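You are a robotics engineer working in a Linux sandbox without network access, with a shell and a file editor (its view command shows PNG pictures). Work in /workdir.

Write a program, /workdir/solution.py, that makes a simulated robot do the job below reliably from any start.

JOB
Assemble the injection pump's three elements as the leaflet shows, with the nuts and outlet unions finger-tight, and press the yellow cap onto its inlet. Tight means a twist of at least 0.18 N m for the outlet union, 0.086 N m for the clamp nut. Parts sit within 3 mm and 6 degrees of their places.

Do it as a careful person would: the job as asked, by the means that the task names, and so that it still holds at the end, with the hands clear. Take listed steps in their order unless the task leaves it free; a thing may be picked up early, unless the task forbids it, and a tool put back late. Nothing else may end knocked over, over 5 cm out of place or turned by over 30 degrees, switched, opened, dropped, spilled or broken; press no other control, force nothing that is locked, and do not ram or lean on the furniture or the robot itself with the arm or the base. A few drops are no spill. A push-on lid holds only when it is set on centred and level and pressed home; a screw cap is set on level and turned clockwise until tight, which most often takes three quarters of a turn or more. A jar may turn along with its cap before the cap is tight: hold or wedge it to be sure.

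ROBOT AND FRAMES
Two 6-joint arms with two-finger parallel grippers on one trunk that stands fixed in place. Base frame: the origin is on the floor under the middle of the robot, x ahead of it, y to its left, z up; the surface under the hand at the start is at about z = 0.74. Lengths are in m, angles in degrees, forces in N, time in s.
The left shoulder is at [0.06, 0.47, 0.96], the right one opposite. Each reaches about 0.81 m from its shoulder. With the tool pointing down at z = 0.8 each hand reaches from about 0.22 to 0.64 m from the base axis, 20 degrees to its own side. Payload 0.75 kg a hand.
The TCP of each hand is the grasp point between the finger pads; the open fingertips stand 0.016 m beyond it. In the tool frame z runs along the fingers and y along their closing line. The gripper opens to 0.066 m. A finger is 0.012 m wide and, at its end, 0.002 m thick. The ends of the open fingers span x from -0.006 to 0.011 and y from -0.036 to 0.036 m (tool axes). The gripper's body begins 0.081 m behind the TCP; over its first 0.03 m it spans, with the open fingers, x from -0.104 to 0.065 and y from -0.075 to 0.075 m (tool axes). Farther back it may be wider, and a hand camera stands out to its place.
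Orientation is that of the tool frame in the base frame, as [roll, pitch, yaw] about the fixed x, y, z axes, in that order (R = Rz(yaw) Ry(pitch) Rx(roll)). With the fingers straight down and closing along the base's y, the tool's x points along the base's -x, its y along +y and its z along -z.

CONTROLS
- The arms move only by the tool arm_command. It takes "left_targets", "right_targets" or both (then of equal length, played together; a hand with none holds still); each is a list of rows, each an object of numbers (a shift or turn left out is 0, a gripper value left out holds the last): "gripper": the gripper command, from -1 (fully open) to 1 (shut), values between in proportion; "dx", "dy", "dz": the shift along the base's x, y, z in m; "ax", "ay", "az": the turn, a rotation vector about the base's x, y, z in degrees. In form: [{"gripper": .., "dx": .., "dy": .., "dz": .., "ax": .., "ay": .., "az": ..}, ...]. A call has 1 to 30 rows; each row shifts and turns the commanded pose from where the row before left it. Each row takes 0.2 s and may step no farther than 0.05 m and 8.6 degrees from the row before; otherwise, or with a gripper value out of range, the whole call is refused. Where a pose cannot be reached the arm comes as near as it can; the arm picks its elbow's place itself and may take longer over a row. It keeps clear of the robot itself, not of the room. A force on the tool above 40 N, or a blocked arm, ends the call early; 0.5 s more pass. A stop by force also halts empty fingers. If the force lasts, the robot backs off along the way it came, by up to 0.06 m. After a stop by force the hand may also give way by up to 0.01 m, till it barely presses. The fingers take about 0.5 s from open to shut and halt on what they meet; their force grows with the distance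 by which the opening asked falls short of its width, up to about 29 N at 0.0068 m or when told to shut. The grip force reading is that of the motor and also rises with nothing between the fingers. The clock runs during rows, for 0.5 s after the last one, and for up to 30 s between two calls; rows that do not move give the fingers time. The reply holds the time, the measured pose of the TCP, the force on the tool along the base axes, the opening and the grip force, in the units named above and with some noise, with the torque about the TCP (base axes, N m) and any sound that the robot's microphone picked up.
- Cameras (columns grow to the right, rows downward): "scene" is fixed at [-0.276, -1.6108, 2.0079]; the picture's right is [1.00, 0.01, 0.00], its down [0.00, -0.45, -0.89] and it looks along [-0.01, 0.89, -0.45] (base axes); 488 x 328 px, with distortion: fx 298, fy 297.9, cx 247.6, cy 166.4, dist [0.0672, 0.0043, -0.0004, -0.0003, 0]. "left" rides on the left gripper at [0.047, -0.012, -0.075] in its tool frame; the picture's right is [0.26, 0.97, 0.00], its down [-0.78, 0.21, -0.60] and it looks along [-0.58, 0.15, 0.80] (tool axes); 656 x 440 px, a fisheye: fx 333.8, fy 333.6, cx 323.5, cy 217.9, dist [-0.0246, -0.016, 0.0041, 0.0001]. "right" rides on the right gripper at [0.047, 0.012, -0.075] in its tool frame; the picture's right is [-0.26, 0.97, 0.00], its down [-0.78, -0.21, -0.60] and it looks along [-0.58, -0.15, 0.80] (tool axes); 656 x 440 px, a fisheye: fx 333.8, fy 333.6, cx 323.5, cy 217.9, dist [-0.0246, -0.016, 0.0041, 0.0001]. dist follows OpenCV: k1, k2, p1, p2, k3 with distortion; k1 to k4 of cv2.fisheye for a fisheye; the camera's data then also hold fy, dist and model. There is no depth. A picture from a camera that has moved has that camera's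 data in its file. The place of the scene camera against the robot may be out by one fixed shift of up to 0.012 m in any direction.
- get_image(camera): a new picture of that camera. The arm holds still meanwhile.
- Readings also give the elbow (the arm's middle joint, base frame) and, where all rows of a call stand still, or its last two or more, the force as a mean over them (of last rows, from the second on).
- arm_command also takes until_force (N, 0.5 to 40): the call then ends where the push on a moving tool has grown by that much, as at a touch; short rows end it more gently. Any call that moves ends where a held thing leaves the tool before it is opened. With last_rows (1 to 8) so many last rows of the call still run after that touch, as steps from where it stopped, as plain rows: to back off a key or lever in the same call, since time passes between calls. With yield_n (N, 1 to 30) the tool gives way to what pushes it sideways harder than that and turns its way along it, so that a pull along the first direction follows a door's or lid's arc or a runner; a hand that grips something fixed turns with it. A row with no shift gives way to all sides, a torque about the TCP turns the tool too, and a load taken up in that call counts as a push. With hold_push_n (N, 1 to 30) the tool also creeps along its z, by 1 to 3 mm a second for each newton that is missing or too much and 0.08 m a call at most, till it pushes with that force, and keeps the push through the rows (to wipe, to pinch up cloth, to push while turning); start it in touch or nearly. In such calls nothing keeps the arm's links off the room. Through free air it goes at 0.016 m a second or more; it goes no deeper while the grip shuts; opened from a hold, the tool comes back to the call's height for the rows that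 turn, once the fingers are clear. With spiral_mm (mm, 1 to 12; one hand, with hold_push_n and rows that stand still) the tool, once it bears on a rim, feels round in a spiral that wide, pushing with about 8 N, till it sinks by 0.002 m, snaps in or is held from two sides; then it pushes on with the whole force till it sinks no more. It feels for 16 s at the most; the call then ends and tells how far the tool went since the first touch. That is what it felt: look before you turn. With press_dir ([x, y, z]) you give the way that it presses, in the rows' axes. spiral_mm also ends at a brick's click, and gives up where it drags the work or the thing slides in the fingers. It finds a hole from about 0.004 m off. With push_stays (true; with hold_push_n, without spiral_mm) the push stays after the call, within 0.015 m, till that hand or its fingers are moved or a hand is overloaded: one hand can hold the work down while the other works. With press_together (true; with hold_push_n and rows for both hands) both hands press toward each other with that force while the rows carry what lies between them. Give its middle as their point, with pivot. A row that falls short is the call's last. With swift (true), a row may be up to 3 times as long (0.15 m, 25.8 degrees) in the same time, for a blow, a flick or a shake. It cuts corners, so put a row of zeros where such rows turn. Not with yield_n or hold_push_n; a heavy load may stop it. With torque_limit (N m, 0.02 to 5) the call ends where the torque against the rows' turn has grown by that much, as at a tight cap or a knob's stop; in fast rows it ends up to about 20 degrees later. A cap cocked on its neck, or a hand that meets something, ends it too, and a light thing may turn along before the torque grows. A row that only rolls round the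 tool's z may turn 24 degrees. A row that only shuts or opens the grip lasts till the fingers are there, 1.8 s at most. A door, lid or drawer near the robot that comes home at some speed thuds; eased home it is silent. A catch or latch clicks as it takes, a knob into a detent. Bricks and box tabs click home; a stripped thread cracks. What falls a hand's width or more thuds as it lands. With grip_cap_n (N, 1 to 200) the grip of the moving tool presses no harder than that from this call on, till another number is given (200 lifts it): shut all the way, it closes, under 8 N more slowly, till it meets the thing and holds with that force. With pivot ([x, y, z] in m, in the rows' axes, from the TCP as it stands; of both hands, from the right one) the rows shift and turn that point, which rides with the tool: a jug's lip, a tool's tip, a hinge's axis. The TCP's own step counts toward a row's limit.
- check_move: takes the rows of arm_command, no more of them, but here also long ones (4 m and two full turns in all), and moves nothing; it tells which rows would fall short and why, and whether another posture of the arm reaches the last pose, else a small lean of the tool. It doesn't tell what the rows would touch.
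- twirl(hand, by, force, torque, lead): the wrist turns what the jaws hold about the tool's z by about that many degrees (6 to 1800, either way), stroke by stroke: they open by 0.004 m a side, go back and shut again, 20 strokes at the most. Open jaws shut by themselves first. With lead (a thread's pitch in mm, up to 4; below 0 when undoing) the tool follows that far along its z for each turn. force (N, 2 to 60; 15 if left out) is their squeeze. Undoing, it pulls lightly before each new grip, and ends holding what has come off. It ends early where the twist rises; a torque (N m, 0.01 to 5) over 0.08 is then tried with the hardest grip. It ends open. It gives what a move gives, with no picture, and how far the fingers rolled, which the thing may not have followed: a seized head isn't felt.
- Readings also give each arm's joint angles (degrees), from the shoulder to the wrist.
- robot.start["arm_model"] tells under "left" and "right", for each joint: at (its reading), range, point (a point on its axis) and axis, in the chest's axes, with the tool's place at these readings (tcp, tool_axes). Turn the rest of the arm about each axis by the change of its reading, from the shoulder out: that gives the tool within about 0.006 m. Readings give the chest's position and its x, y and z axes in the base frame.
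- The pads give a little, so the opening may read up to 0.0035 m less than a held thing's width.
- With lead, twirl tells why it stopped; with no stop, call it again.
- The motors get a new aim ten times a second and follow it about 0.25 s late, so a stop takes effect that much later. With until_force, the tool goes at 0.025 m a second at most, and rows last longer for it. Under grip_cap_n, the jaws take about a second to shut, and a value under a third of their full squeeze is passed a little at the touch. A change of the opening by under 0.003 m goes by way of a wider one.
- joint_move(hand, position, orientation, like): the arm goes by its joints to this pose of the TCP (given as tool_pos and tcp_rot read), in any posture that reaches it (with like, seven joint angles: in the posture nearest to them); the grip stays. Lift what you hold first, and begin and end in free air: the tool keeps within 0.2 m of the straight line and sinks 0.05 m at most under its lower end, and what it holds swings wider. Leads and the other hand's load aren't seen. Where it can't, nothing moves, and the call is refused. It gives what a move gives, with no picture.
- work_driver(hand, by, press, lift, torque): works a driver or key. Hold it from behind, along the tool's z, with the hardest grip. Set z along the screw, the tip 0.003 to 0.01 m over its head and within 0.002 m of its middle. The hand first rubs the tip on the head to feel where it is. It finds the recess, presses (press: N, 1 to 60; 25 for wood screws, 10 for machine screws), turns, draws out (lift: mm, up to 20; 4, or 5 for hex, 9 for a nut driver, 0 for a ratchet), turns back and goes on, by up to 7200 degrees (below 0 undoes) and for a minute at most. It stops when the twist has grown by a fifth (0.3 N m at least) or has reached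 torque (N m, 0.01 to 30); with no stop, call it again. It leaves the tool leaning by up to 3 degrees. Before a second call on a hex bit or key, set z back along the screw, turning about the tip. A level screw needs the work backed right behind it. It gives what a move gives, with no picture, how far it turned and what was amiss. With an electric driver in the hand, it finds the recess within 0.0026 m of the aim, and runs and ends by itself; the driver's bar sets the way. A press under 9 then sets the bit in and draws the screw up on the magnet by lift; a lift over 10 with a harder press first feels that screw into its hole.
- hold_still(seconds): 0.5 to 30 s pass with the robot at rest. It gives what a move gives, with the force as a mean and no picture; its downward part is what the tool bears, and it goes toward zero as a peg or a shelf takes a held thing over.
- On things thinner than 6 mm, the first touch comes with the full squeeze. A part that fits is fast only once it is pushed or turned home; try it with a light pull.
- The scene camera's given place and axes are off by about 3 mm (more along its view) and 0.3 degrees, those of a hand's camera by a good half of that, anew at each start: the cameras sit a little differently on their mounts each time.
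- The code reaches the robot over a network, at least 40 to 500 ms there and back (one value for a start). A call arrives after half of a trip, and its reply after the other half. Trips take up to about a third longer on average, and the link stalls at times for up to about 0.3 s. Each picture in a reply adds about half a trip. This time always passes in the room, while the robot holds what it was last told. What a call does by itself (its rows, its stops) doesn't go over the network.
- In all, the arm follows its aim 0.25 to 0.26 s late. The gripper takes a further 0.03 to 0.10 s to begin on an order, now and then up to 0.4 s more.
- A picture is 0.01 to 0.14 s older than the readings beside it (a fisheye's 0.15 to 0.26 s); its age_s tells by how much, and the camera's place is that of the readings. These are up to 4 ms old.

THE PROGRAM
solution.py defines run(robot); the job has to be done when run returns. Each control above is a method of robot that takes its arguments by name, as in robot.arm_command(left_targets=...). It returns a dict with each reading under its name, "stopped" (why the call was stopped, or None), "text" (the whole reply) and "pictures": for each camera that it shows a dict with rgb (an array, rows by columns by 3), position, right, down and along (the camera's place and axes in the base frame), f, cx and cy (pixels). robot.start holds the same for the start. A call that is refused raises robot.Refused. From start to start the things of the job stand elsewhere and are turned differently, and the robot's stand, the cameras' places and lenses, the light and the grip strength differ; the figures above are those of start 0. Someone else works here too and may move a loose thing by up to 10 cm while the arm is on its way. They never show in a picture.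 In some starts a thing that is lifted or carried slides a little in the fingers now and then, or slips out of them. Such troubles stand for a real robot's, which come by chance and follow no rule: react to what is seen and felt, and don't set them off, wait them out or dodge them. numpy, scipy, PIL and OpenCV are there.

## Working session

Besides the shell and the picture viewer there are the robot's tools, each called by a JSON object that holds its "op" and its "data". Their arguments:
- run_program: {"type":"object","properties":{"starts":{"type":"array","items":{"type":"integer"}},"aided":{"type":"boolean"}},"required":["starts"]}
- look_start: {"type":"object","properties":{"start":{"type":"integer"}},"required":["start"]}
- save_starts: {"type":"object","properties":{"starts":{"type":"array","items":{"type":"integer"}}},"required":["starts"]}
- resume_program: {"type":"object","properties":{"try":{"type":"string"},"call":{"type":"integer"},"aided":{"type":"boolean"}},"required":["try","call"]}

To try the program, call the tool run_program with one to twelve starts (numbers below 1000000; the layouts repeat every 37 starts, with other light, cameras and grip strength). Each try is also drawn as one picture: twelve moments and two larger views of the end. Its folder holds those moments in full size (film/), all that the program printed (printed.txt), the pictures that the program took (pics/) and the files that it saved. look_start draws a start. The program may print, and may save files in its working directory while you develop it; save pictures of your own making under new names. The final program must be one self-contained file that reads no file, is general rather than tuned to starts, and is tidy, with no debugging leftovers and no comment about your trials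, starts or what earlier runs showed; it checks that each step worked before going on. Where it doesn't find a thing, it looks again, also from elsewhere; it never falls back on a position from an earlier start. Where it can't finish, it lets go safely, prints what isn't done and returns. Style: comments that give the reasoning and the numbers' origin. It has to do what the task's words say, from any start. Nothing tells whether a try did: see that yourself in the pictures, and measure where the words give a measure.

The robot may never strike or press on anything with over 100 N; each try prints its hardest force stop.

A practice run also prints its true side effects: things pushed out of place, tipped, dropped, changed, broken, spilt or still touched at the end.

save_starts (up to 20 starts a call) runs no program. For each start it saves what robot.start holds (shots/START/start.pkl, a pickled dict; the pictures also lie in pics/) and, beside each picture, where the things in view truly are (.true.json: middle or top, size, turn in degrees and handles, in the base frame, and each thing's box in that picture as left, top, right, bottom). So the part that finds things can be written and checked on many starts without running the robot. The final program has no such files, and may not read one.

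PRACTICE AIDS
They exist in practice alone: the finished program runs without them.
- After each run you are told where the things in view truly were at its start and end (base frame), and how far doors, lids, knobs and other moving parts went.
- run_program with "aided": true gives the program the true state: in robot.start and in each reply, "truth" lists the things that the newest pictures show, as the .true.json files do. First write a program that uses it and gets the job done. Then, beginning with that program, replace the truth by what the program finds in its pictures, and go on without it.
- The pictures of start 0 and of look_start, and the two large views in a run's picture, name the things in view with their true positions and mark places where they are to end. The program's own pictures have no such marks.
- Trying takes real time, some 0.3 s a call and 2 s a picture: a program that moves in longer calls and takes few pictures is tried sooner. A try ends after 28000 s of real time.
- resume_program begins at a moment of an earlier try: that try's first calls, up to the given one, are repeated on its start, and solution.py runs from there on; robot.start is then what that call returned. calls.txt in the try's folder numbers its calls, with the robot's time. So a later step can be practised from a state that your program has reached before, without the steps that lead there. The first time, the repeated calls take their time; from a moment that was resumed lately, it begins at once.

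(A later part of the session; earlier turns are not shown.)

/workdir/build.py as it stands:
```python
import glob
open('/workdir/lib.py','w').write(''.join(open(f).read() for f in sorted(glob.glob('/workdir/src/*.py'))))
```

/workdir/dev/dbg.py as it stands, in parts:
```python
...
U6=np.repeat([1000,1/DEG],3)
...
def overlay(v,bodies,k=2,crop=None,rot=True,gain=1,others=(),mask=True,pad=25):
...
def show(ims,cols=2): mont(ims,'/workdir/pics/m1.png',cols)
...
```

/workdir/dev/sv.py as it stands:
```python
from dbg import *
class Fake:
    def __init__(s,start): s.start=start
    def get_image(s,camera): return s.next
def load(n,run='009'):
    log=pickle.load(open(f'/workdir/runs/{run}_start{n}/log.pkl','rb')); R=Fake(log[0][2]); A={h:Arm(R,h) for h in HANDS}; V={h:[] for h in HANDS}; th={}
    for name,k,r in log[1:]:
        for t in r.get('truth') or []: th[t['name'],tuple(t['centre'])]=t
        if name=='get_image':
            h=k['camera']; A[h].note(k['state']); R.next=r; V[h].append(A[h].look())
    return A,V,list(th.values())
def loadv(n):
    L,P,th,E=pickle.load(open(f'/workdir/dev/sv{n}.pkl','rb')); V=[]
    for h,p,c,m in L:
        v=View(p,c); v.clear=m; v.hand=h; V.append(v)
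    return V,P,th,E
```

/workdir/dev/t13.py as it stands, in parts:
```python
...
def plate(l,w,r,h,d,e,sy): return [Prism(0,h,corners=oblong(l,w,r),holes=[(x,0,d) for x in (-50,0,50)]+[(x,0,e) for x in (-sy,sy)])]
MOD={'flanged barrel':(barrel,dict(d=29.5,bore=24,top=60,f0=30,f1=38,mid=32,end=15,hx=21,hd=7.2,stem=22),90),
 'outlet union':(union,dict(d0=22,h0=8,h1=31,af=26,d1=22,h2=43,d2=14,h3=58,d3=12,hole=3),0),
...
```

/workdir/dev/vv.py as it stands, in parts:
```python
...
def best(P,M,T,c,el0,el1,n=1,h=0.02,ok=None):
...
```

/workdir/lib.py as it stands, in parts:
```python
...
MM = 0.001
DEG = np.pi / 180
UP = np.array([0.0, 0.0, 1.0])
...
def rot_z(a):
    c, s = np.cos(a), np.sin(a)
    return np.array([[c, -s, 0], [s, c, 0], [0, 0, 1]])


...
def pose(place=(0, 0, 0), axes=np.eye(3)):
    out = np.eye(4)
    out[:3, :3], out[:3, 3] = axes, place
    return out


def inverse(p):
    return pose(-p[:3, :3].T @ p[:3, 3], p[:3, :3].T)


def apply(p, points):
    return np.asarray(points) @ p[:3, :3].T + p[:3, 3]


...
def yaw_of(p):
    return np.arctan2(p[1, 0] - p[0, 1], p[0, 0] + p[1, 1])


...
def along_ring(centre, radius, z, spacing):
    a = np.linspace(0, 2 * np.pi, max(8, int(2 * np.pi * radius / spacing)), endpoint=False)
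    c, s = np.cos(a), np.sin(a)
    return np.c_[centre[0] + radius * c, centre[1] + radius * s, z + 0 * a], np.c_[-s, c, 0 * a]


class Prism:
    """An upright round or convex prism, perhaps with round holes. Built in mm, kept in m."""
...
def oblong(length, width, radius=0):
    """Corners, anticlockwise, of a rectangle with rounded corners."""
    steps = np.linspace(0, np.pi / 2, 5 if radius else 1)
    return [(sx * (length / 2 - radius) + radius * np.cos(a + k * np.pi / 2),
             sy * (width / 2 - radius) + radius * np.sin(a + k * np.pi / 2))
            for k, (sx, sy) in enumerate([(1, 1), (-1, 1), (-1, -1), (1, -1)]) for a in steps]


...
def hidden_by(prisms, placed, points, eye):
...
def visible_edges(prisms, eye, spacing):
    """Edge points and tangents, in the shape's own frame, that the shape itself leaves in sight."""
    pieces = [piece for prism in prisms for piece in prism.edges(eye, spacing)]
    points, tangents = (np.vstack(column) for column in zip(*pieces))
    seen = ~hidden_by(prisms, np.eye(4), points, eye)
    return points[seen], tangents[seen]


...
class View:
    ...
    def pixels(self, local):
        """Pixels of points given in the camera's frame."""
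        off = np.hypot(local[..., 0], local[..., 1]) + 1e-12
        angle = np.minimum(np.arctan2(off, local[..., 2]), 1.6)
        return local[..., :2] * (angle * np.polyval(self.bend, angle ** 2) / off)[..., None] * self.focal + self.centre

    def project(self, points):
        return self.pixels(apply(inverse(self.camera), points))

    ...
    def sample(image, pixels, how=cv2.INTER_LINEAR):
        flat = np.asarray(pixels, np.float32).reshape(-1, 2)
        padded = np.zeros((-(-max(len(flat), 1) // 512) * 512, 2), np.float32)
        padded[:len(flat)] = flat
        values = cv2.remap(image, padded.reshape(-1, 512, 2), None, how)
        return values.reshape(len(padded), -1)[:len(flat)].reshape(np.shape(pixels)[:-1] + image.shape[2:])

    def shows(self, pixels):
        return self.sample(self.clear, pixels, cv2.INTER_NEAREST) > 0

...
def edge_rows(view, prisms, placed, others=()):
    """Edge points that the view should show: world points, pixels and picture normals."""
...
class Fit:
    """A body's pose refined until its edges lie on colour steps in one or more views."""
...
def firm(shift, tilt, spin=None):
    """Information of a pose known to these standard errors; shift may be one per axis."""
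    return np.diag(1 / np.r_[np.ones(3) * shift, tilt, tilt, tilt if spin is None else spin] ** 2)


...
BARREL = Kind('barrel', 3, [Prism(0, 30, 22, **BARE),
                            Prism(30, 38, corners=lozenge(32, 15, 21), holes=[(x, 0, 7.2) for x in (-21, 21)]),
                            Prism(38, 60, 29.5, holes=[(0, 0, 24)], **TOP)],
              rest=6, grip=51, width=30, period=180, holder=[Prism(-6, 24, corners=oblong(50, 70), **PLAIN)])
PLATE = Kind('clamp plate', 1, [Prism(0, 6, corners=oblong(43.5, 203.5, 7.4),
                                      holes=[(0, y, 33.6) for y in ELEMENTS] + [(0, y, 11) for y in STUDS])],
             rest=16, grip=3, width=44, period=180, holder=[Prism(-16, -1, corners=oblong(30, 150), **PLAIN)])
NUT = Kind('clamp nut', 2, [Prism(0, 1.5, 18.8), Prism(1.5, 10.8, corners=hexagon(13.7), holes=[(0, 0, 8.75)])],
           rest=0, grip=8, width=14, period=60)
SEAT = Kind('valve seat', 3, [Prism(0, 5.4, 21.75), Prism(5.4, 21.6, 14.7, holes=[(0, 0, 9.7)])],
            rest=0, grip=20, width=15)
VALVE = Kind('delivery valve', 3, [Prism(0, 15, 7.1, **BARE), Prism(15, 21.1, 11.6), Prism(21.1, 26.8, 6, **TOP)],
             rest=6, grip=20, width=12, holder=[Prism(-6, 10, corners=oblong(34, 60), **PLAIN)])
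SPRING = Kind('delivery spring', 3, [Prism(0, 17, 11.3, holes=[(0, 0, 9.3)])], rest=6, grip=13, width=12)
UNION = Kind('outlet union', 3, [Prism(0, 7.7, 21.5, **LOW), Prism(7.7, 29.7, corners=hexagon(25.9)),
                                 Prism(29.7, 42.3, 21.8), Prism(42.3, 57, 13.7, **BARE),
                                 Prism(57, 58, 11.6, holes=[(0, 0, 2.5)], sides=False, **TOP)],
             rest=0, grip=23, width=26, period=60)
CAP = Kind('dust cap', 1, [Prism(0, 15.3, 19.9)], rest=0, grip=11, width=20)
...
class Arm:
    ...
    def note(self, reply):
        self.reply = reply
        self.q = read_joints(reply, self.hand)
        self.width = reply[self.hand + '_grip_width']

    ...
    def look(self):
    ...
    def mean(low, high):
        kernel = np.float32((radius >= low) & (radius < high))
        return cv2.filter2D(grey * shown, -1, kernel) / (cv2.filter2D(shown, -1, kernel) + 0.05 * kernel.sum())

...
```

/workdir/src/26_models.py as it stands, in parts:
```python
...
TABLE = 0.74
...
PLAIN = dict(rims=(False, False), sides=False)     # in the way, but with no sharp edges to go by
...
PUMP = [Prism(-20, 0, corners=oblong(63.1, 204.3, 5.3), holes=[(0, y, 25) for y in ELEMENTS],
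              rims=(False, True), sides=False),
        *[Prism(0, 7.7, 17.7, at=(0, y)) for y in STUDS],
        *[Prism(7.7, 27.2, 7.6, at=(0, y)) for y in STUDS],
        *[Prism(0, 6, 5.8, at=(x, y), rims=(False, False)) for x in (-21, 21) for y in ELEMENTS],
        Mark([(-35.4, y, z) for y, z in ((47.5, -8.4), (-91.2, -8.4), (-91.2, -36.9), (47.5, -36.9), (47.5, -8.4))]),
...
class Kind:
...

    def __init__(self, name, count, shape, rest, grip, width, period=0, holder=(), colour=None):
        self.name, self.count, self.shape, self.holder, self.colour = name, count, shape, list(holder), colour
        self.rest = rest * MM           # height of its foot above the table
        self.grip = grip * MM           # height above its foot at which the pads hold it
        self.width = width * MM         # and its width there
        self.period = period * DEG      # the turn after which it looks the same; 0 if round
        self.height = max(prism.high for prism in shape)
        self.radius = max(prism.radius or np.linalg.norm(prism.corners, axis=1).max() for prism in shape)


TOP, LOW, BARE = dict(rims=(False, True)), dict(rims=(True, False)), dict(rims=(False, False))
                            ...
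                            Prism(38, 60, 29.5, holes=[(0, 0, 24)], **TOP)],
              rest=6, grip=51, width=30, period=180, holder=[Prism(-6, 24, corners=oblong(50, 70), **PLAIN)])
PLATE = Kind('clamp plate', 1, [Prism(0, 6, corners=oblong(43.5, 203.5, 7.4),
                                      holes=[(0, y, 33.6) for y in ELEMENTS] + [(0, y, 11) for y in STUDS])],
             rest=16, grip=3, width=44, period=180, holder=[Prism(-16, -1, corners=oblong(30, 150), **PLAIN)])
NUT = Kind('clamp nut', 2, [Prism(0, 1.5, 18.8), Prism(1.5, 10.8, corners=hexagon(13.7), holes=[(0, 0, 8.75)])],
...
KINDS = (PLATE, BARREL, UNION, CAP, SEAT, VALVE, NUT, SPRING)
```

View /workdir/pics/m1.png

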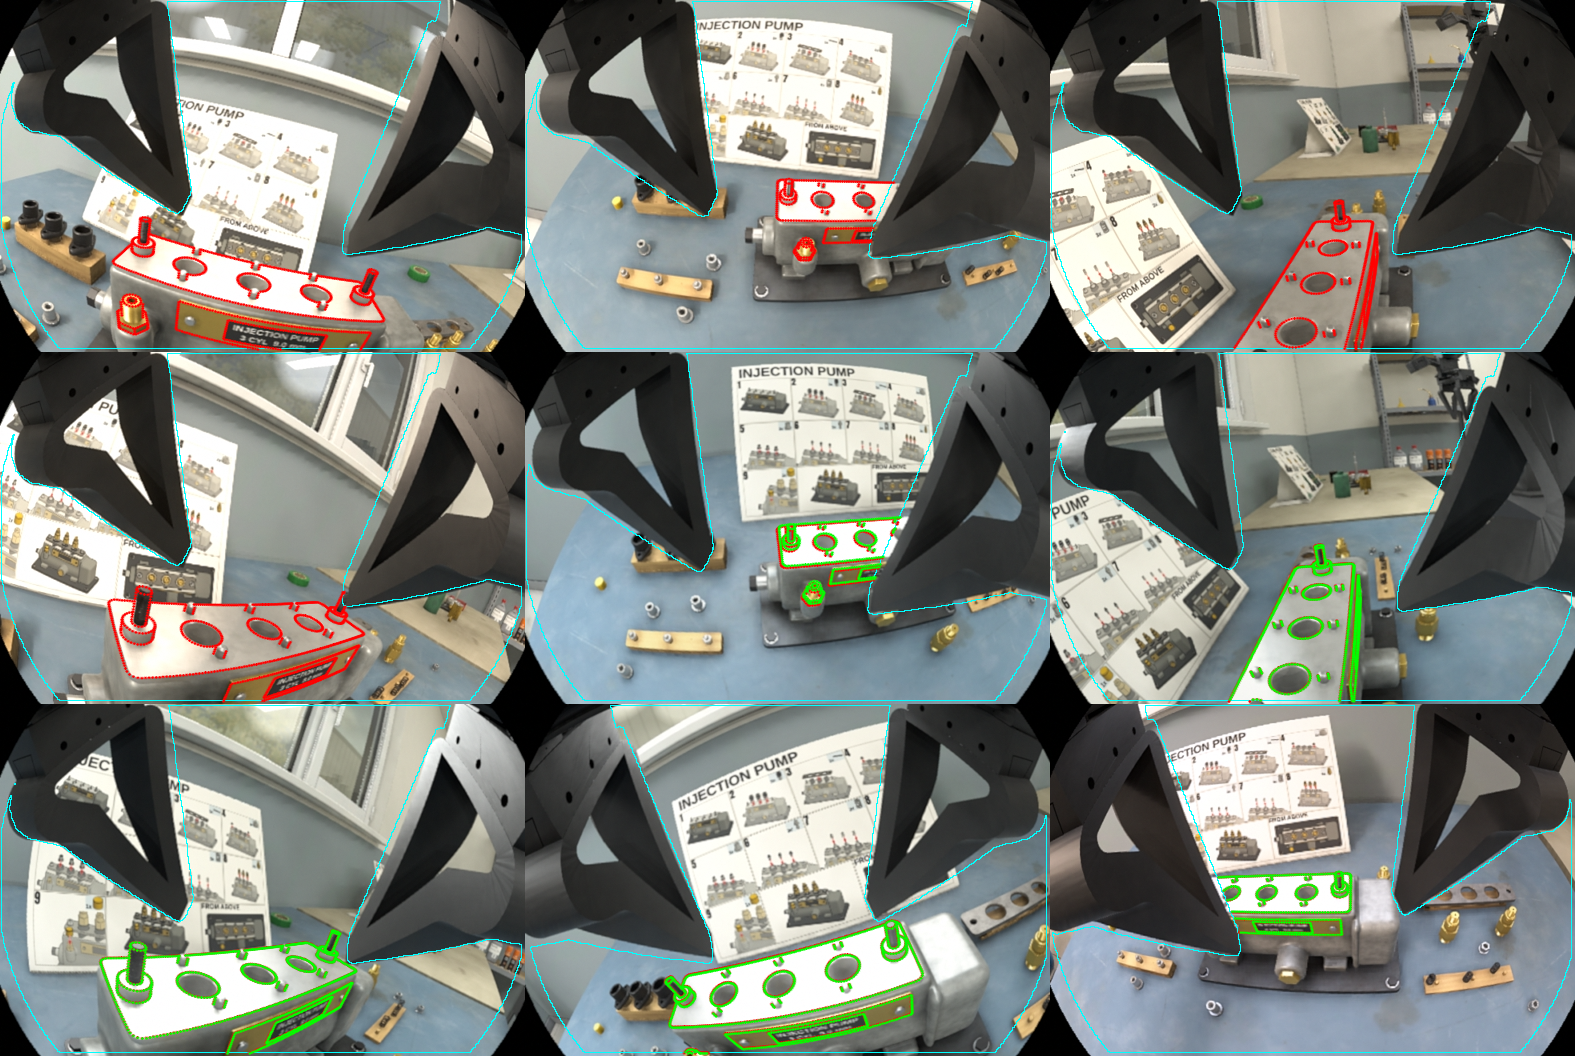

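```bash
cd /workdir; cat > /tmp/b.py <<'E'
import sys; sys.path[:0]=['/workdir','/workdir/dev']
from sv import *
for n in (3,8,9,2):
    V,P,th,E=loadv(n)
    log=pickle.load(open(f'/workdir/runs/009_start{n}/log.pkl','rb')); R=Fake(log[0][2]); A={h:Arm(R,h) for h in HANDS}; i=0
    print(n,[(E[h][0][:6]/DEG).round(1) for h in HANDS],[(E[h][0][6:12]*1000).round(1) for h in HANDS])
    for name,k,r in log[1:]:
        if name=='get_image':
            h=k['camera']; A[h].note(k['state']); q0=A[h].q; R.next=r; v=A[h].look()
            if i%11 in (0,7,8,9,10):
                f=Fit([V[i]],PUMP,P,firm(.005,.02)); print(' ',h[0],i%11,'age %.2f'%v.picture['age_s'],'creep',((v.q-q0)/DEG),'%.2f'%f.match,gap(f.pose,P)*U6)
            i+=1
E
python3 /tmp/b.py
```

```text
3 [array([ 0.4,  0.1, -0.5, -1.1,  2.1, -0.7]), array([ 1.3,  0.4, -0.2, -4.5,  1.5, -2.7])] [array([ 0.2, -0.7, -0.3, -0.3,  1.5,  1. ]), array([-0.2,  0.7,  0.4, -0.6,  0.3, -0.4])]
  l 0 age 0.23 creep [ 0.03 -0.04  0.06 -0.   -0.06  0.  ] 0.74 [ 1.46 -2.24  0.4  -0.32 -0.24 -0.7 ]
  l 7 age 0.23 creep [-0.05 -0.19  0.36 -0.03  0.14 -0.01] 0.67 [-0.25  0.08 -0.3   0.14 -0.05 -0.2 ]
  l 8 age 0.22 creep [-0.03 -0.17  0.28 -0.    0.06  0.01] 0.73 [-0.39  0.14  0.09  0.07  0.24  0.05]
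  l 9 age 0.24 creep [ 0.02 -0.09  0.04  0.    0.04  0.02] 0.72 [-0.17  0.22  0.4  -0.09  0.09 -0.02]
  l 10 age 0.23 creep [ 0.08  0.    0.08 -0.01  0.03  0.02] 0.76 [ 0.43 -0.04 -0.53  0.02 -0.21 -0.  ]
  r 0 age 0.15 creep [-0.02  0.01  0.05 -0.01  0.02 -0.02] 0.68 [-0.87 -0.06  0.79 -0.15  0.2   0.03]
  r 7 age 0.17 creep [-0.1   0.08 -0.07 -0.03 -0.07 -0.04] 0.71 [ 0.42  0.61 -0.66  0.37 -0.73 -0.03]
  r 8 age 0.15 creep [-0.06  0.07  0.01  0.02 -0.04  0.01] 0.73 [-0.26 -0.63 -0.07  0.22  0.54 -0.24]
  r 9 age 0.19 creep [-0.04  0.01  0.05 -0.04 -0.01 -0.01] 0.72 [-0.4  -0.13 -0.47  0.01  0.38  0.17]
  r 10 age 0.18 creep [-0.03  0.01  0.06 -0.04  0.02  0.02] 0.76 [ 0.35  0.15  0.35  0.09 -0.05  0.09]
8 [array([-0.4, -0.4, -0.1,  1.5, -0.6, -2.7]), array([-0.2,  0.1, -0.9, -0.1,  1.3, -1.1])] [array([ 0.1,  1.3,  0.6,  0.9, -0.3,  0.5]), array([-0.1, -1.3, -0.9,  0.3,  0.2, -0.9])]
  l 0 age 0.17 creep [ 0.01  0.01 -0.04 -0.03 -0.04 -0.02] 0.67 [ 0.36 -0.73  0.55  0.01 -0.13 -0.23]
  l 7 age 0.18 creep [ 0.15 -0.1   0.03  0.05  0.06  0.05] 0.58 [-0.26 -0.03  0.29  0.21 -0.06 -0.05]
  l 8 age 0.20 creep [ 0.04 -0.05  0.01  0.01  0.02  0.02] 0.72 [-0.24  0.67 -0.23  0.19  0.26  0.4 ]
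  l 9 age 0.20 creep [ 0.01 -0.02  0.01 -0.01 -0.01 -0.01] 0.69 [-0.25  0.12  0.    0.04  0.14 -0.02]
  l 10 age 0.17 creep [ 0.08 -0.1   0.03 -0.    0.06 -0.  ] 0.74 [ 0.28  0.12 -0.02 -0.03 -0.15  0.02]
  r 0 age 0.18 creep [-0.01  0.01  0.   -0.01 -0.02  0.  ] 0.59 [-0.86 -0.94  0.67 -0.09  0.55 -0.17]
  r 7 age 0.18 creep [ 0.06  0.02 -0.05  0.09 -0.07  0.04] 0.74 [-0.04  0.97 -0.84 -0.17 -0.7   0.01]
  r 8 age 0.18 creep [ 0.   -0.   -0.    0.04 -0.04  0.04] 0.74 [ 0.46 -0.06  0.43 -0.03  0.39 -0.39]
  r 9 age 0.19 creep [ 0.01 -0.05  0.04 -0.02  0.04  0.03] 0.67 [-0.29  0.02  0.87 -0.19  0.22 -0.08]
  r 10 age 0.18 creep [ 0.   -0.03  0.03 -0.    0.02  0.03] 0.74 [-0.    0.07 -0.1  -0.08 -0.18 -0.03]
9 [array([ 1.1,  0.6, -0.5, -2.9, -0.2,  2. ]), array([ 0.9,  0.7, -0.8, -4.6,  1.1,  1.4])] [array([-0. , -2.5,  0.9, -0.8, -0.1,  0.5]), array([ 0. ,  2.5, -0.4, -0.4, -0.7,  0.1])]
  l 0 age 0.20 creep [-0.05 -0.01 -0.01 -0.08 -0.03 -0.05] 0.74 [ 0.11 -0.53 -0.14 -0.15  0.13 -0.21]
  l 7 age 0.19 creep [-0.11  0.02 -0.05 -0.11 -0.07 -0.18] 0.75 [ 0.2  -0.35 -0.67 -0.09 -0.36 -0.25]
  l 8 age 0.20 creep [-0.1   0.03  0.04 -0.   -0.05 -0.01] 0.79 [-0.17  0.17 -0.15 -0.    0.07  0.06]
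  l 9 age 0.19 creep [-0.03 -0.03  0.05 -0.02  0.    0.03] 0.77 [-0.35  0.2  -0.09 -0.2   0.43 -0.06]
  l 10 age 0.21 creep [-0.03 -0.01  0.09 -0.06  0.03 -0.02] 0.80 [ 0.3   0.    0.29 -0.16  0.07 -0.12]
  r 0 age 0.21 creep [ 0.02  0.01  0.01  0.   -0.01  0.  ] 0.67 [-0.79 -0.13  0.65 -0.01  0.61 -0.02]
  r 7 age 0.21 creep [-0.04 -0.06  0.17  0.    0.1  -0.02] 0.68 [-0.03  0.45 -0.89  0.32 -0.33  0.18]
  r 8 age 0.21 creep [-0.03 -0.04  0.16  0.04  0.06  0.09] 0.71 [ 0.3  -0.72 -0.46  0.14  0.43 -0.23]
  r 9 age 0.21 creep [0.02 0.01 0.03 0.   0.01 0.01] 0.70 [-0.18 -0.06 -0.01  0.05  0.36  0.15]
  r 10 age 0.23 creep [ 0.02 -0.    0.03  0.01 -0.01  0.  ] 0.77 [0.2  0.29 0.41 0.05 0.18 0.04]
2 [array([-0.9, -0.5,  0.5,  1.6, -1.3,  2.9]), array([-1.5, -0.3, -0.2,  5. , -1.2, -3. ])] [array([-0.1,  2.1,  0.2,  0.3, -0.5, -0. ]), array([ 0.1, -2.1,  0. ,  0.3, -0.1, -0. ])]
  l 0 age 0.22 creep [-0.    0.03 -0.07 -0.03 -0.08 -0.01] 0.79 [-0.07 -0.33  0.06 -0.01  0.27  0.02]
  l 7 age 0.24 creep [ 0.06  0.06 -0.12  0.05 -0.08  0.02] 0.74 [ 0.26 -0.5  -0.52  0.04 -0.12 -0.  ]
  l 8 age 0.21 creep [ 0.01  0.05 -0.07  0.04 -0.03  0.02] 0.83 [-0.11  0.02 -0.11  0.12  0.04  0.06]
  l 9 age 0.23 creep [ 0.   -0.02  0.02 -0.    0.01  0.01] 0.82 [-0.13  0.22  0.27  0.    0.2   0.03]
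  l 10 age 0.23 creep [ 0.02 -0.02  0.03 -0.02  0.01  0.01] 0.82 [-0.01  0.17  0.07 -0.06 -0.01 -0.  ]
  r 0 age 0.24 creep [ 0.03 -0.04 -0.01 -0.02  0.03  0.02] 0.73 [-0.7  -0.14  0.78 -0.54  0.66 -0.45]
  r 7 age 0.25 creep [ 0.03 -0.13  0.14 -0.    0.13  0.03] 0.78 [-0.18  0.9  -0.19  0.1  -0.73  0.  ]
  r 8 age 0.23 creep [ 0.01 -0.09  0.14  0.02  0.08  0.  ] 0.78 [-0.09 -0.42 -0.26 -0.18  0.15 -0.09]
  r 9 age 0.24 creep [ 0.01 -0.09  0.06 -0.01  0.08  0.01] 0.75 [-0.09  0.1   0.24 -0.08  0.22 -0.03]
  r 10 age 0.23 creep [ 0.02 -0.11  0.1  -0.03  0.08 -0.02] 0.77 [ 0.04 -0.11  0.11 -0.04 -0.09 -0.16]
```

```bash
cd /workdir; python3 - <<'E'
s=open('src/26_models.py').read()
s=s.replace("period=0, holder=(), colour=None):\n        self.name, self.count, self.shape, self.holder, self.colour = name, count, shape, list(holder), colour",
"period=0, holder=(), sign=None):\n        self.name, self.count, self.shape, self.holder = name, count, shape, list(holder)\n        self.sign = sign or shape + self.holder     # what to look for while its turn is unknown")
s=s.replace("rest=6, grip=51, width=30, period=180, holder=[Prism(-6, 24, corners=oblong(50, 70), **PLAIN)])",
"rest=6, grip=51, width=30, period=180, holder=[Prism(-6, 24, corners=oblong(50, 70), **PLAIN)],\n              sign=[Prism(38, 60, 29.5, holes=[(0, 0, 24)], **TOP)])")
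s=s.replace("holder=[Prism(-16, -1, corners=oblong(30, 150), **PLAIN)])","holder=[Prism(-16, -1, corners=oblong(30, 150), **PLAIN)],\n             sign=[Prism(0, 6, 60, holes=[(0, 0, 33.6)], **TOP)])")
open('src/26_models.py','w').write(s)
E
cat > src/42_search.py <<'E'
# ---------------------------------------------------------------- finding the parts

WAYS = 8        # edge directions told apart


def edge_maps(view):
    """Per edge direction, how clearly such an edge runs through or next to each pixel."""
    dx, dy = (cv2.Sobel(view.smooth, -1, *order, scale=1 / 8) for order in ((1, 0), (0, 1)))
    xx, xy, yy = (dx * dx).mean(2), (dx * dy).mean(2), (dy * dy).mean(2)
    maps = []
    for angle in np.arange(WAYS) * np.pi / WAYS:
        across = xx * np.sin(angle) ** 2 - xy * np.sin(2 * angle) + yy * np.cos(angle) ** 2
        maps.append(cv2.GaussianBlur(np.float32((across / (xx + yy + 3.0 ** 2)) ** 3), (0, 0), 0.7))
    # Clutter answers in all directions at once, which must not count.
    return np.array(maps) - np.mean(maps, 0)


def edge_evidence(view, maps, pixels, runs):
    """Summed answer of the edge maps at these edge points, and how many of them are in sight."""
    column, row = np.moveaxis(np.clip(np.rint(pixels).astype(int), 0, np.array(maps.shape[:0:-1]) - 1), -1, 0)
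    way = np.rint(np.arctan2(runs[..., 1], runs[..., 0]) * WAYS / np.pi).astype(int) % WAYS
    shown = view.clear[row, column]
    return np.array([(maps[way, row, column] * shown).sum(-1), shown.sum(-1)]) / pixels.shape[-2]


def round_evidence(view, maps, shape, places):
    """Evidence for a round shape standing at each place; its outline only depends on the view's slope."""
    middle = np.mean([max(prism.high for prism in shape), min(prism.low for prism in shape)]) * UP
    back = view.camera[:3, 3] - places - middle
    toward = back * [1, 1, 0] / (np.linalg.norm(back[:, :2], axis=1)[:, None] + 1e-9)
    anchors = view.project(places + middle)
    scale = np.stack([view.project(places + middle + MM * axis) - anchors
                      for axis in (toward, np.cross(UP, toward), UP)], 1) / MM
    slopes = np.rint(np.arcsin(back[:, 2] / np.linalg.norm(back, axis=1)) / (8 * DEG)) * 8 * DEG
    evidence = np.zeros((2, len(places)))
    for slope in np.unique(slopes):
        chosen = slopes == slope
        points, tangents = visible_edges(shape, middle + 0.25 * np.array([np.cos(slope), 0, np.sin(slope)]), 3 * MM)
        evidence[:, chosen] = edge_evidence(view, maps, anchors[chosen, None] + (points - middle) @ scale[chosen],
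                                            tangents @ scale[chosen])
    return evidence


E
python3 build.py
cat > /tmp/c.py <<'E'
import sys; sys.path[:0]=['/workdir','/workdir/dev']
from sv import *
import time
n=int(sys.argv[1])
V,P,th,E=loadv(n); V=[v for i,v in enumerate(V) if i%11<7]
t=time.time()
cell=2*MM
grid=np.stack(np.meshgrid(np.arange(.30,.76,cell),np.arange(-.56,.56,cell),[TABLE],indexing='ij'),-1)[:,:,0]
ev={k.name:np.zeros((2,*grid.shape[:2])) for k in KINDS}
for v in V:
    maps=edge_maps(v); busy=cv2.blur(maps.max(0),(21,21))
    for k in KINDS:
        mid=grid+(k.rest+k.height*0.6)*UP; px=v.project(mid); d=np.linalg.norm(mid-v.camera[:3,3],axis=-1)
        ok=v.shows(px)&(d<0.40)
        ok[ok]=~hidden_by(PUMP[-6:],P,mid[ok],v.camera[:3,3])
        act=ok&(v.sample(busy,px)>0.04)
        w=(0.25/d)**2
        ev[k.name][1][ok&~act]+=w[ok&~act]
        ev[k.name][:,act]+=round_evidence(v,maps,k.sign,grid[act]+k.rest*UP)*w[act]
print(time.time()-t)
ims=[]
NAME={'flanged barrel':'barrel'}
for k in KINDS:
    s=ev[k.name][0]/(ev[k.name][1]+0.5); im=cv2.cvtColor(np.clip(s*600,0,255).astype(np.uint8),cv2.COLOR_GRAY2BGR)
    pk=np.argwhere((s==cv2.dilate(s,np.ones((9,9))))&(s>0.05)); pk=pk[np.argsort(-s[tuple(pk.T)])][:8]; o=[]
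    for p in pk:
        near=[t['name'] for t in th if np.linalg.norm(np.array(t['centre'][:2])-grid[tuple(p)][:2]+(P[:2,3]-[.565,.03]))<0.014]
        o.append('%.2f%s'%(s[tuple(p)],'*' if near and NAME.get(near[0],near[0])==k.name else '('+(near[0].split()[-1] if near else '')+')'))
    print(k.name,*o); cv2.putText(im,k.name,(3,15),0,.5,(0,255,255)); ims.append(im)
show(ims,3)
E
python3 /tmp/c.py 3;python3 /tmp/c.py 7; python3 /tmp/c.py 0
```

```text
19.448909044265747
clamp plate 0.16() 0.15* 0.15() 0.09(barrel) 0.08(barrel) 0.07(union) 0.07(barrel) 0.07()
barrel 0.35* 0.35* 0.33* 0.11() 0.10() 0.10() 0.09() 0.09()
outlet union 0.17* 0.16* 0.15* 0.06() 0.06() 0.06() 0.06() 0.05(barrel)
dust cap 0.37* 0.21(seat) 0.20() 0.18() 0.18(nut) 0.17(nut) 0.16(seat) 0.15(seat)
valve seat 0.24* 0.21* 0.20* 0.15(cap) 0.15(spring) 0.15(spring) 0.14(nut) 0.14()
delivery valve 0.16(union) 0.13(spring) 0.12() 0.12(seat) 0.12(seat) 0.12() 0.12* 0.11(spring)
clamp nut 0.21* 0.18() 0.17* 0.15(cap) 0.14() 0.14() 0.13(seat) 0.13()
delivery spring 0.36* 0.31* 0.29* 0.21(seat) 0.17() 0.16(seat) 0.16() 0.15(seat)
21.84377694129944
clamp plate 0.15() 0.14* 0.13() 0.08(barrel) 0.08() 0.08(barrel) 0.07() 0.07()
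barrel 0.35* 0.34* 0.34* 0.10() 0.10(union) 0.09() 0.09() 0.09(union)
outlet union 0.17* 0.15* 0.14* 0.08(cap) 0.06() 0.06() 0.06() 0.06(spring)
dust cap 0.32* 0.21(seat) 0.21(seat) 0.19() 0.18() 0.17(seat) 0.16(nut) 0.15(spring)
valve seat 0.28* 0.27* 0.23* 0.16(spring) 0.16(cap) 0.14() 0.14(spring) 0.14()
delivery valve 0.19(seat) 0.17(spring) 0.17* 0.16(seat) 0.14(seat) 0.14* 0.14* 0.14()
clamp nut 0.21* 0.18* 0.15(seat) 0.14() 0.14(seat) 0.14(cap) 0.14() 0.13()
delivery spring 0.28* 0.26(seat) 0.25* 0.24(seat) 0.23* 0.21(seat) 0.19() 0.15(valve)
21.96582555770874
clamp plate 0.16() 0.15() 0.15* 0.08(barrel) 0.07(barrel) 0.07() 0.07() 0.07()
barrel 0.35* 0.34* 0.31* 0.10() 0.09() 0.09() 0.09(union) 0.08()
outlet union 0.19* 0.16* 0.15* 0.06(seat) 0.06() 0.06() 0.06() 0.05()
dust cap 0.40* 0.22(seat) 0.20() 0.20(seat) 0.19() 0.18(seat) 0.17(nut) 0.16()
valve seat 0.27* 0.26* 0.25* 0.18(cap) 0.15() 0.15() 0.15() 0.14(nut)
delivery valve 0.20(seat) 0.20* 0.18(seat) 0.18(seat) 0.17* 0.16* 0.13(spring) 0.13()
clamp nut 0.23* 0.19* 0.16(seat) 0.15(cap) 0.15() 0.13() 0.13(seat) 0.13(seat)
delivery spring 0.29* 0.28* 0.27* 0.24(seat) 0.23(seat) 0.21(seat) 0.20() 0.18()
```

View /workdir/pics/m1.png

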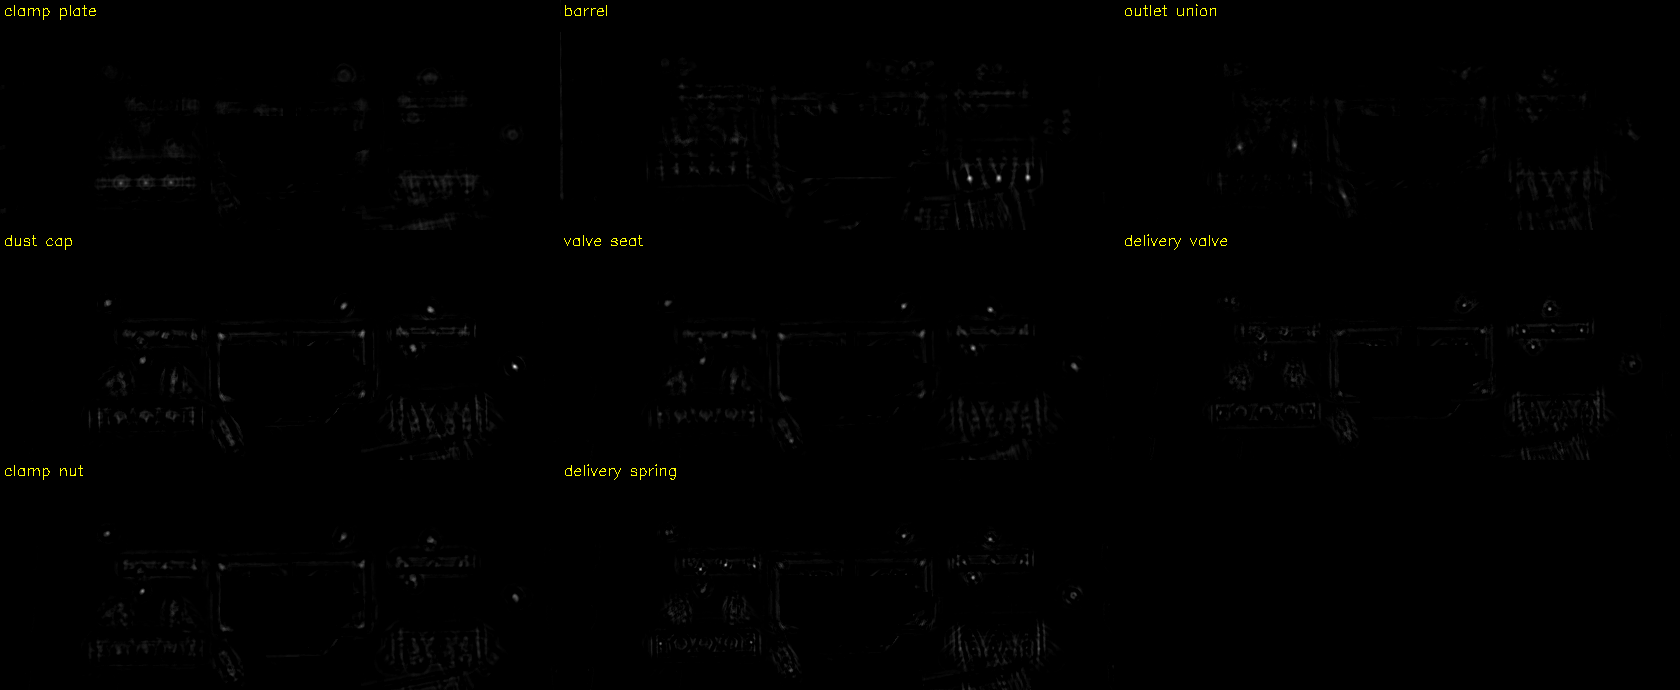

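```bash
cd /workdir; cat >> src/42_search.py <<'E'
def evidence_map(views, kind, places, others):
    """How much each place looks like the foot of a standing part, over all views that show it."""
    total = np.zeros((2, len(places)))
    middles = places + 0.6 * kind.height * UP
    for view in views:
        distance = np.linalg.norm(middles - view.camera[:3, 3], axis=1)
        near = np.flatnonzero(distance < 0.4)
        pixels = view.project(middles[near])
        busy = view.sample(view.busy, pixels) > 0.05        # plain table needs no closer look
        seen = view.shows(pixels)
        for prisms, placed in others:
            seen[seen & busy] = ~hidden_by(prisms, placed, middles[near[seen & busy]], view.camera[:3, 3])
        weight, plain, chosen = (0.25 / distance) ** 2, near[seen & ~busy], near[seen & busy]
        total[1, plain] += weight[plain]
        total[:, chosen] += weight[chosen] * round_evidence(view, view.maps, kind.sign, places[chosen])
    return total[0] / (total[1] + 0.5)


def best_turn(views, kind, place, others):
    """The pose at this place whose turn suits the edges in the views best."""
    def evidence(placed):
        total = np.zeros(2)
        for view in views:
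            _, pixels, normals = edge_rows(view, kind.shape + kind.holder, placed, others)
            if len(pixels):
                total += edge_evidence(view, view.maps, pixels, normals[:, ::-1] * [1, -1]) * len(pixels)
        return total[0] / (total[1] + 20)

    turns = np.arange(0, max(kind.period, DEG), max(2.5 * MM / kind.radius, 2 * DEG))
    return max((pose(place, rot_z(yaw)) for yaw in turns), key=evidence)


def nearest_views(views, point, count):
    showing = [view for view in views if view.shows(view.project(point[None]))[0]]
    return sorted(showing, key=lambda view: np.linalg.norm(view.camera[:3, 3] - point))[:count]


def tint(views, points):
    """Warmth (red against blue) and brightness of these points in the views, relative to the table."""
    colours = []
    for view in views:
        pixels = view.project(points)
        colours.append(np.log((view.sample(view.smooth, pixels)[view.shows(pixels)] + 8) / (view.table + 8)))
    red, green, blue = np.vstack(colours + [np.zeros((1, 3))]).T
    return np.median(red - blue), np.median(green), np.median(green - red)


E
python3 - <<'E'
s=open('/workdir/src/42_search.py').read()
open('/workdir/src/42_search.py','w').write(s)
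E
python3 build.py
cat > /tmp/c.py <<'E'
import sys; sys.path[:0]=['/workdir','/workdir/dev']
from sv import *
import time
NAME={'flanged barrel':'barrel'}
ORDER=(BARREL,UNION,PLATE,CAP,SEAT,NUT,SPRING,VALVE)
rec=[]
for n in eval(sys.argv[1]):
    V,P,th,E=loadv(n); V=[v for i,v in enumerate(V) if i%11<7]
    t=time.time(); cell=2.5*MM
    grid=np.stack(np.meshgrid(np.arange(.30,.76,cell),np.arange(-.56,.56,cell),[TABLE],indexing='ij'),-1)[:,:,0]
    for v in V:
        v.maps=edge_maps(v); v.busy=cv2.blur(v.maps.max(0),(17,17))
        px=v.project(grid[::6,::6]); v.table=np.median(v.sample(v.smooth,px)[v.shows(px)],0)
    body=[(PUMP[-6:-2],P)]
    free=PUMP[-6].distance(apply(inverse(P),grid))>5*MM
    for k in ORDER:
        s=np.zeros(free.shape); s[free]=evidence_map(V,k,grid[free]+k.rest*UP,body)
        pk=np.argwhere((s==cv2.dilate(s,np.ones((9,9))))&(s>0.06)); pk=pk[np.argsort(-s[tuple(pk.T)])][:k.count+3]; got=[]
        for p in pk:
            place=grid[tuple(p)]+k.rest*UP; vs=nearest_views(V,place+k.height*0.6*UP,3)
            T=best_turn(vs[:2],k,place,body)
            f=Fit(vs,k.shape+k.holder,T,firm([3*MM,3*MM,1.5*MM],0.003,0.1),body,reaches=(4,3,2))
            near=[t for t in th if np.linalg.norm(np.array(t['centre'][:2])-place[:2]+(P[:2,3]-[.565,.03]))<0.014]
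            good=bool(near) and NAME.get(near[0]['name'],near[0]['name'])==k.name
            ring=along_ring((0,0),1,0,0.5)[0]
            base=max([p.high for p in k.holder]+[0])
            b=tint(vs,apply(f.pose,np.vstack([ring*k.width*0.3+z*k.height*UP for z in (0.55,0.8)])))
            g=tint(vs,apply(f.pose,ring*(k.width/2+5*MM)+base*UP))
            rec.append((n,k.name,good,near[0]['name'] if near else '',s[tuple(p)],f.match,b,g,f.pose[:3,3]*1000,yaw_of(f.pose)/DEG))
            if good: got.append(f.pose)
        if len(got)<k.count: print(n,'missing',k.name,len(got))
        for T in got:
            for pr in k.shape: free&=pr.distance(apply(inverse(T),grid)*[1,1,0]+pr.low*UP)>6*MM
    print(n,time.time()-t)
pickle.dump(rec,open(sys.argv[2],'wb'))
E
python3 /tmp/c.py "range(0,5)" /tmp/r1 > /tmp/o1 & python3 /tmp/c.py "range(5,10)" /tmp/r2 > /tmp/o2; wait; cat /tmp/o1 /tmp/o2
cat > /tmp/d.py <<'E'
import pickle,numpy as np
np.set_printoptions(precision=2,suppress=True,linewidth=170)
rec=pickle.load(open('/tmp/r1','rb'))+pickle.load(open('/tmp/r2','rb'))
for k in dict.fromkeys(r[1] for r in rec):
    G=np.array([[r[4],r[5],*r[6],*r[7]] for r in rec if r[1]==k and r[2]]); print(k,len(G),'\n  min',G.min(0),'\n  max',G.max(0))
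    B=sorted([r for r in rec if r[1]==k and not r[2]],key=lambda r:-r[5]*r[4])[:5]
    for r in B: print('     ',np.array([r[4],r[5],*r[6],*r[7]]),r[0],r[3],r[8].round())
E
python3 /tmp/d.py
```

```text
0 22.7043559551239
1 20.248210191726685
2 18.1172091960907
3 missing delivery valve 2
3 19.781744718551636
4 17.781464099884033
5 23.79695415496826
6 19.94185519218445
7 16.920104026794434
8 19.175047159194946
9 16.085811853408813
barrel 30 
  min [ 0.24  0.46  0.17 -1.3  -0.15  0.51 -0.37 -0.29] 
  max [ 0.38  0.58  0.26 -1.06 -0.11  0.68 -0.11 -0.24]
      [ 0.11  0.31  0.16 -0.24 -0.07  0.15 -0.21 -0.08] 6  [ 709. -179.  746.]
      [ 0.12  0.24  0.3  -0.09 -0.16  0.2  -0.23 -0.11] 6  [ 627. -221.  746.]
      [ 0.11  0.27  0.36 -0.12 -0.17  0.2  -0.19 -0.11] 1  [ 628. -233.  746.]
      [ 0.1   0.29  0.22 -1.03 -0.14  0.59 -0.63 -0.26] 1  [638. 238. 746.]
      [ 0.1   0.26  0.23  0.   -0.13  0.25 -0.03 -0.1 ] 7  [ 628. -225.  746.]
outlet union 30 
  min [ 0.12  0.43  0.57 -0.02 -0.28 -0.06 -0.39 -0.14] 
  max [ 0.19  0.72  0.99  0.34 -0.13  0.42  0.11  0.03]
      [ 0.08  0.25  0.17 -0.22 -0.08  0.15  0.12 -0.08] 6  [ 722. -179.  740.]
      [ 0.07  0.29  0.15  0.42 -0.1   0.15 -0.02 -0.08] 8  [ 752. -273.  740.]
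      [ 0.08  0.23  0.    0.03 -0.02 -0.01 -0.04  0.  ] 1 valve seat [445. 203. 739.]
      [ 0.08  0.2   0.12  0.09 -0.03  0.01  0.03 -0.01] 7 dust cap [476. 405. 740.]
      [ 0.06  0.26  0.1  -0.07 -0.07 -0.03 -0.05  0.02] 8 valve seat [447. 142. 739.]
clamp plate 10 
  min [ 0.12  0.45  0.58 -0.45 -0.3   0.17  0.   -0.15] 
  max [ 0.15  0.8   0.7  -0.25 -0.26  0.27  0.31 -0.09]
      [ 0.16  0.53  0.63 -0.27 -0.27  0.22  0.27 -0.12] 1  [ 650. -236.  757.]
      [ 0.16  0.48  0.64 -0.35 -0.28  0.24  0.22 -0.13] 1  [ 650. -337.  756.]
      [ 0.15  0.47  0.64 -0.38 -0.28  0.21  0.13 -0.12] 2  [ 657. -227.  755.]
      [ 0.15  0.46  0.66 -0.35 -0.29  0.24  0.25 -0.13] 5  [ 651. -336.  756.]
      [ 0.15  0.46  0.65 -0.4  -0.29  0.21  0.01 -0.12] 2  [ 656. -328.  757.]
dust cap 10 
  min [ 0.31  0.64  0.17  0.25 -0.15 -0.05 -0.13 -0.03] 
  max [ 0.38  0.87  0.71  0.5  -0.05  0.03  0.08  0.01]
      [ 0.25  0.61  0.12 -0.14 -0.07 -0.02 -0.08  0.  ] 1 valve seat [448. 207. 740.]
      [ 0.25  0.6   0.14 -0.14 -0.08 -0.03 -0.06  0.01] 9 valve seat [457. 239. 740.]
      [ 0.24  0.58  0.15 -0.16 -0.09 -0.03 -0.07  0.01] 4 valve seat [457. 248. 740.]
      [ 0.25  0.54  0.14 -0.11 -0.09 -0.01 -0.13 -0.01] 6 valve seat [457. 308. 740.]
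      [ 0.21  0.61  0.13 -0.04 -0.09 -0.01 -0.09 -0.01] 6 valve seat [462. 207. 739.]
valve seat 30 
  min [ 0.18  0.52  0.06 -0.17 -0.11 -0.01 -0.17 -0.05] 
  max [ 0.29  0.8   0.18  0.12 -0.05  0.06  0.    0.  ]
      [ 0.14  0.49  0.14  0.14 -0.09 -0.03 -0.05  0.  ] 0 clamp nut [ 560. -275.  739.]
      [ 0.15  0.46  0.11  0.07 -0.08 -0.01 -0.07  0.  ] 6 clamp nut [ 395. -313.  740.]
      [ 0.14  0.47  0.12  0.12 -0.07  0.07 -0.09 -0.04] 1 clamp nut [ 523. -361.  740.]
      [ 0.14  0.47  0.11  0.1  -0.07  0.08 -0.12 -0.04] 6 clamp nut [ 560. -308.  741.]
      [ 0.12  0.49  0.13 -0.05 -0.09  0.   -0.17 -0.  ] 2 clamp nut [ 559. -293.  740.]
clamp nut 20 
  min [ 0.14  0.54  0.05 -0.12 -0.13 -0.05 -0.19 -0.05] 
  max [ 0.23  0.78  0.19  0.13 -0.04  0.08 -0.02  0.02]
      [ 0.11  0.43  0.46 -0.62 -0.25  0.68  0.14 -0.29] 0 delivery spring [ 514. -233.  742.]
      [ 0.11  0.42  0.41 -0.62 -0.23  0.4  -0.   -0.21] 0 delivery spring [ 516. -173.  739.]
      [ 0.11  0.37  0.59 -0.46 -0.27  0.7   0.17 -0.28] 4 delivery spring [ 490. -228.  741.]
      [ 0.12  0.33  0.58 -0.6  -0.27  0.6   0.19 -0.24] 7 delivery spring [ 497. -195.  740.]
      [ 0.12  0.32  0.4  -0.63 -0.22  0.68  0.13 -0.29] 3 delivery spring [ 497. -223.  741.]
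delivery spring 30 
  min [ 0.18  0.46  0.21 -0.87 -0.26  0.1  -0.16 -0.3 ] 
  max [ 0.36  0.77  0.48 -0.61 -0.13  0.74  0.18 -0.08]
      [ 0.2   0.55  0.2   0.2  -0.12  0.58  0.18 -0.23] 6 delivery valve [494. 243. 746.]
      [ 0.18  0.57  0.17  0.24 -0.1   0.66  0.14 -0.28] 5 delivery valve [501. 234. 746.]
      [ 0.19  0.52  0.21  0.21 -0.12  0.62  0.18 -0.25] 9 delivery valve [499. 235. 746.]
      [ 0.18  0.55  0.19  0.21 -0.12  0.67  0.18 -0.27] 5 delivery valve [501. 293. 747.]
      [ 0.18  0.51  0.23  0.17 -0.13  0.63  0.22 -0.23] 9 delivery valve [499. 293. 746.]
delivery valve 30 
  min [ 0.08  0.25  0.13  0.13 -0.15  0.27 -0.11 -0.28] 
  max [ 0.19  0.78  0.46  0.3  -0.07  0.68  0.24 -0.1 ]
      [ 0.11  0.35  0.64  0.06 -0.26  0.52 -0.38 -0.22] 6  [634. 233. 746.]
      [ 0.09  0.38  0.61  0.05 -0.25  0.43 -0.33 -0.21] 1  [642. 217. 746.]
      [ 0.09  0.39  0.71  0.12 -0.29  0.56 -0.01 -0.24] 4 delivery spring [ 482. -234.  746.]
      [ 0.1   0.34  0.66  0.1  -0.28  0.52 -0.17 -0.23] 9  [638. 383. 745.]
      [ 0.09  0.35  0.57  0.1  -0.2   0.25 -0.16 -0.15] 1  [675. 378. 746.]
```

```bash
cd /workdir; cat > /tmp/e.py <<'E'
import sys; sys.path[:0]=['/workdir','/workdir/dev']
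from sv import *
rec=pickle.load(open('/tmp/r1','rb'))+pickle.load(open('/tmp/r2','rb'))
K={k.name:k for k in KINDS}; ims=[]
sel=sorted([r for r in rec if r[1]=='delivery valve' and r[2]],key=lambda r:r[5])[:4]+sorted([r for r in rec if r[1]=='dust cap' and r[2]],key=lambda r:r[6][0])[:2]+sorted([r for r in rec if r[1]=='barrel' and r[2]],key=lambda r:r[5])[:1]+sorted([r for r in rec if r[1]=='clamp plate' and r[2]],key=lambda r:r[5])[:1]
for r in sel:
    V,P,th,E=loadv(r[0]); k=K[r[1]]; T=pose(r[8]/1000,rot_z(r[9]*DEG)); print(r[:2],r[4:6],r[8])
    for v in nearest_views([v for i,v in enumerate(V) if i%11<7],T[:3,3]+0.6*k.height*UP,3):
        o=overlay(v,[(k.shape+k.holder,T)],5,'auto',pad=14); ims.append(cv2.resize(o,None,fx=260/max(o.shape[:2]),fy=260/max(o.shape[:2]),interpolation=cv2.INTER_AREA))
    ims+=[np.zeros((9,9,3),np.uint8)]*(-len(ims)%3)
show(ims,6)
E
python3 /tmp/e.py
```

```text
(1, 'delivery valve') (np.float64(0.0774074344822624), 0.25278895425798203) [489.39 220.89 745.21]
(3, 'delivery valve') (np.float64(0.1314600016303985), 0.4704929201120562) [493.73 354.12 746.23]
(3, 'delivery valve') (np.float64(0.10929963118699658), 0.5068902425469312) [488.92 237.35 747.3 ]
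(6, 'delivery valve') (np.float64(0.12205161356101005), 0.5097833658854767) [492.68 302.6  745.73]
(7, 'dust cap') (np.float64(0.30541082662626795), 0.6396385542481997) [481.45 406.38 741.  ]
(8, 'dust cap') (np.float64(0.3716177426067678), 0.6376820741674608) [597.29 318.55 736.8 ]
(9, 'barrel') (np.float64(0.2895017968556692), 0.4600551293901161) [650.88 243.19 745.16]
(9, 'clamp plate') (np.float64(0.11574982121526069), 0.45153743264649693) [ 651.36 -285.43  754.11]
```

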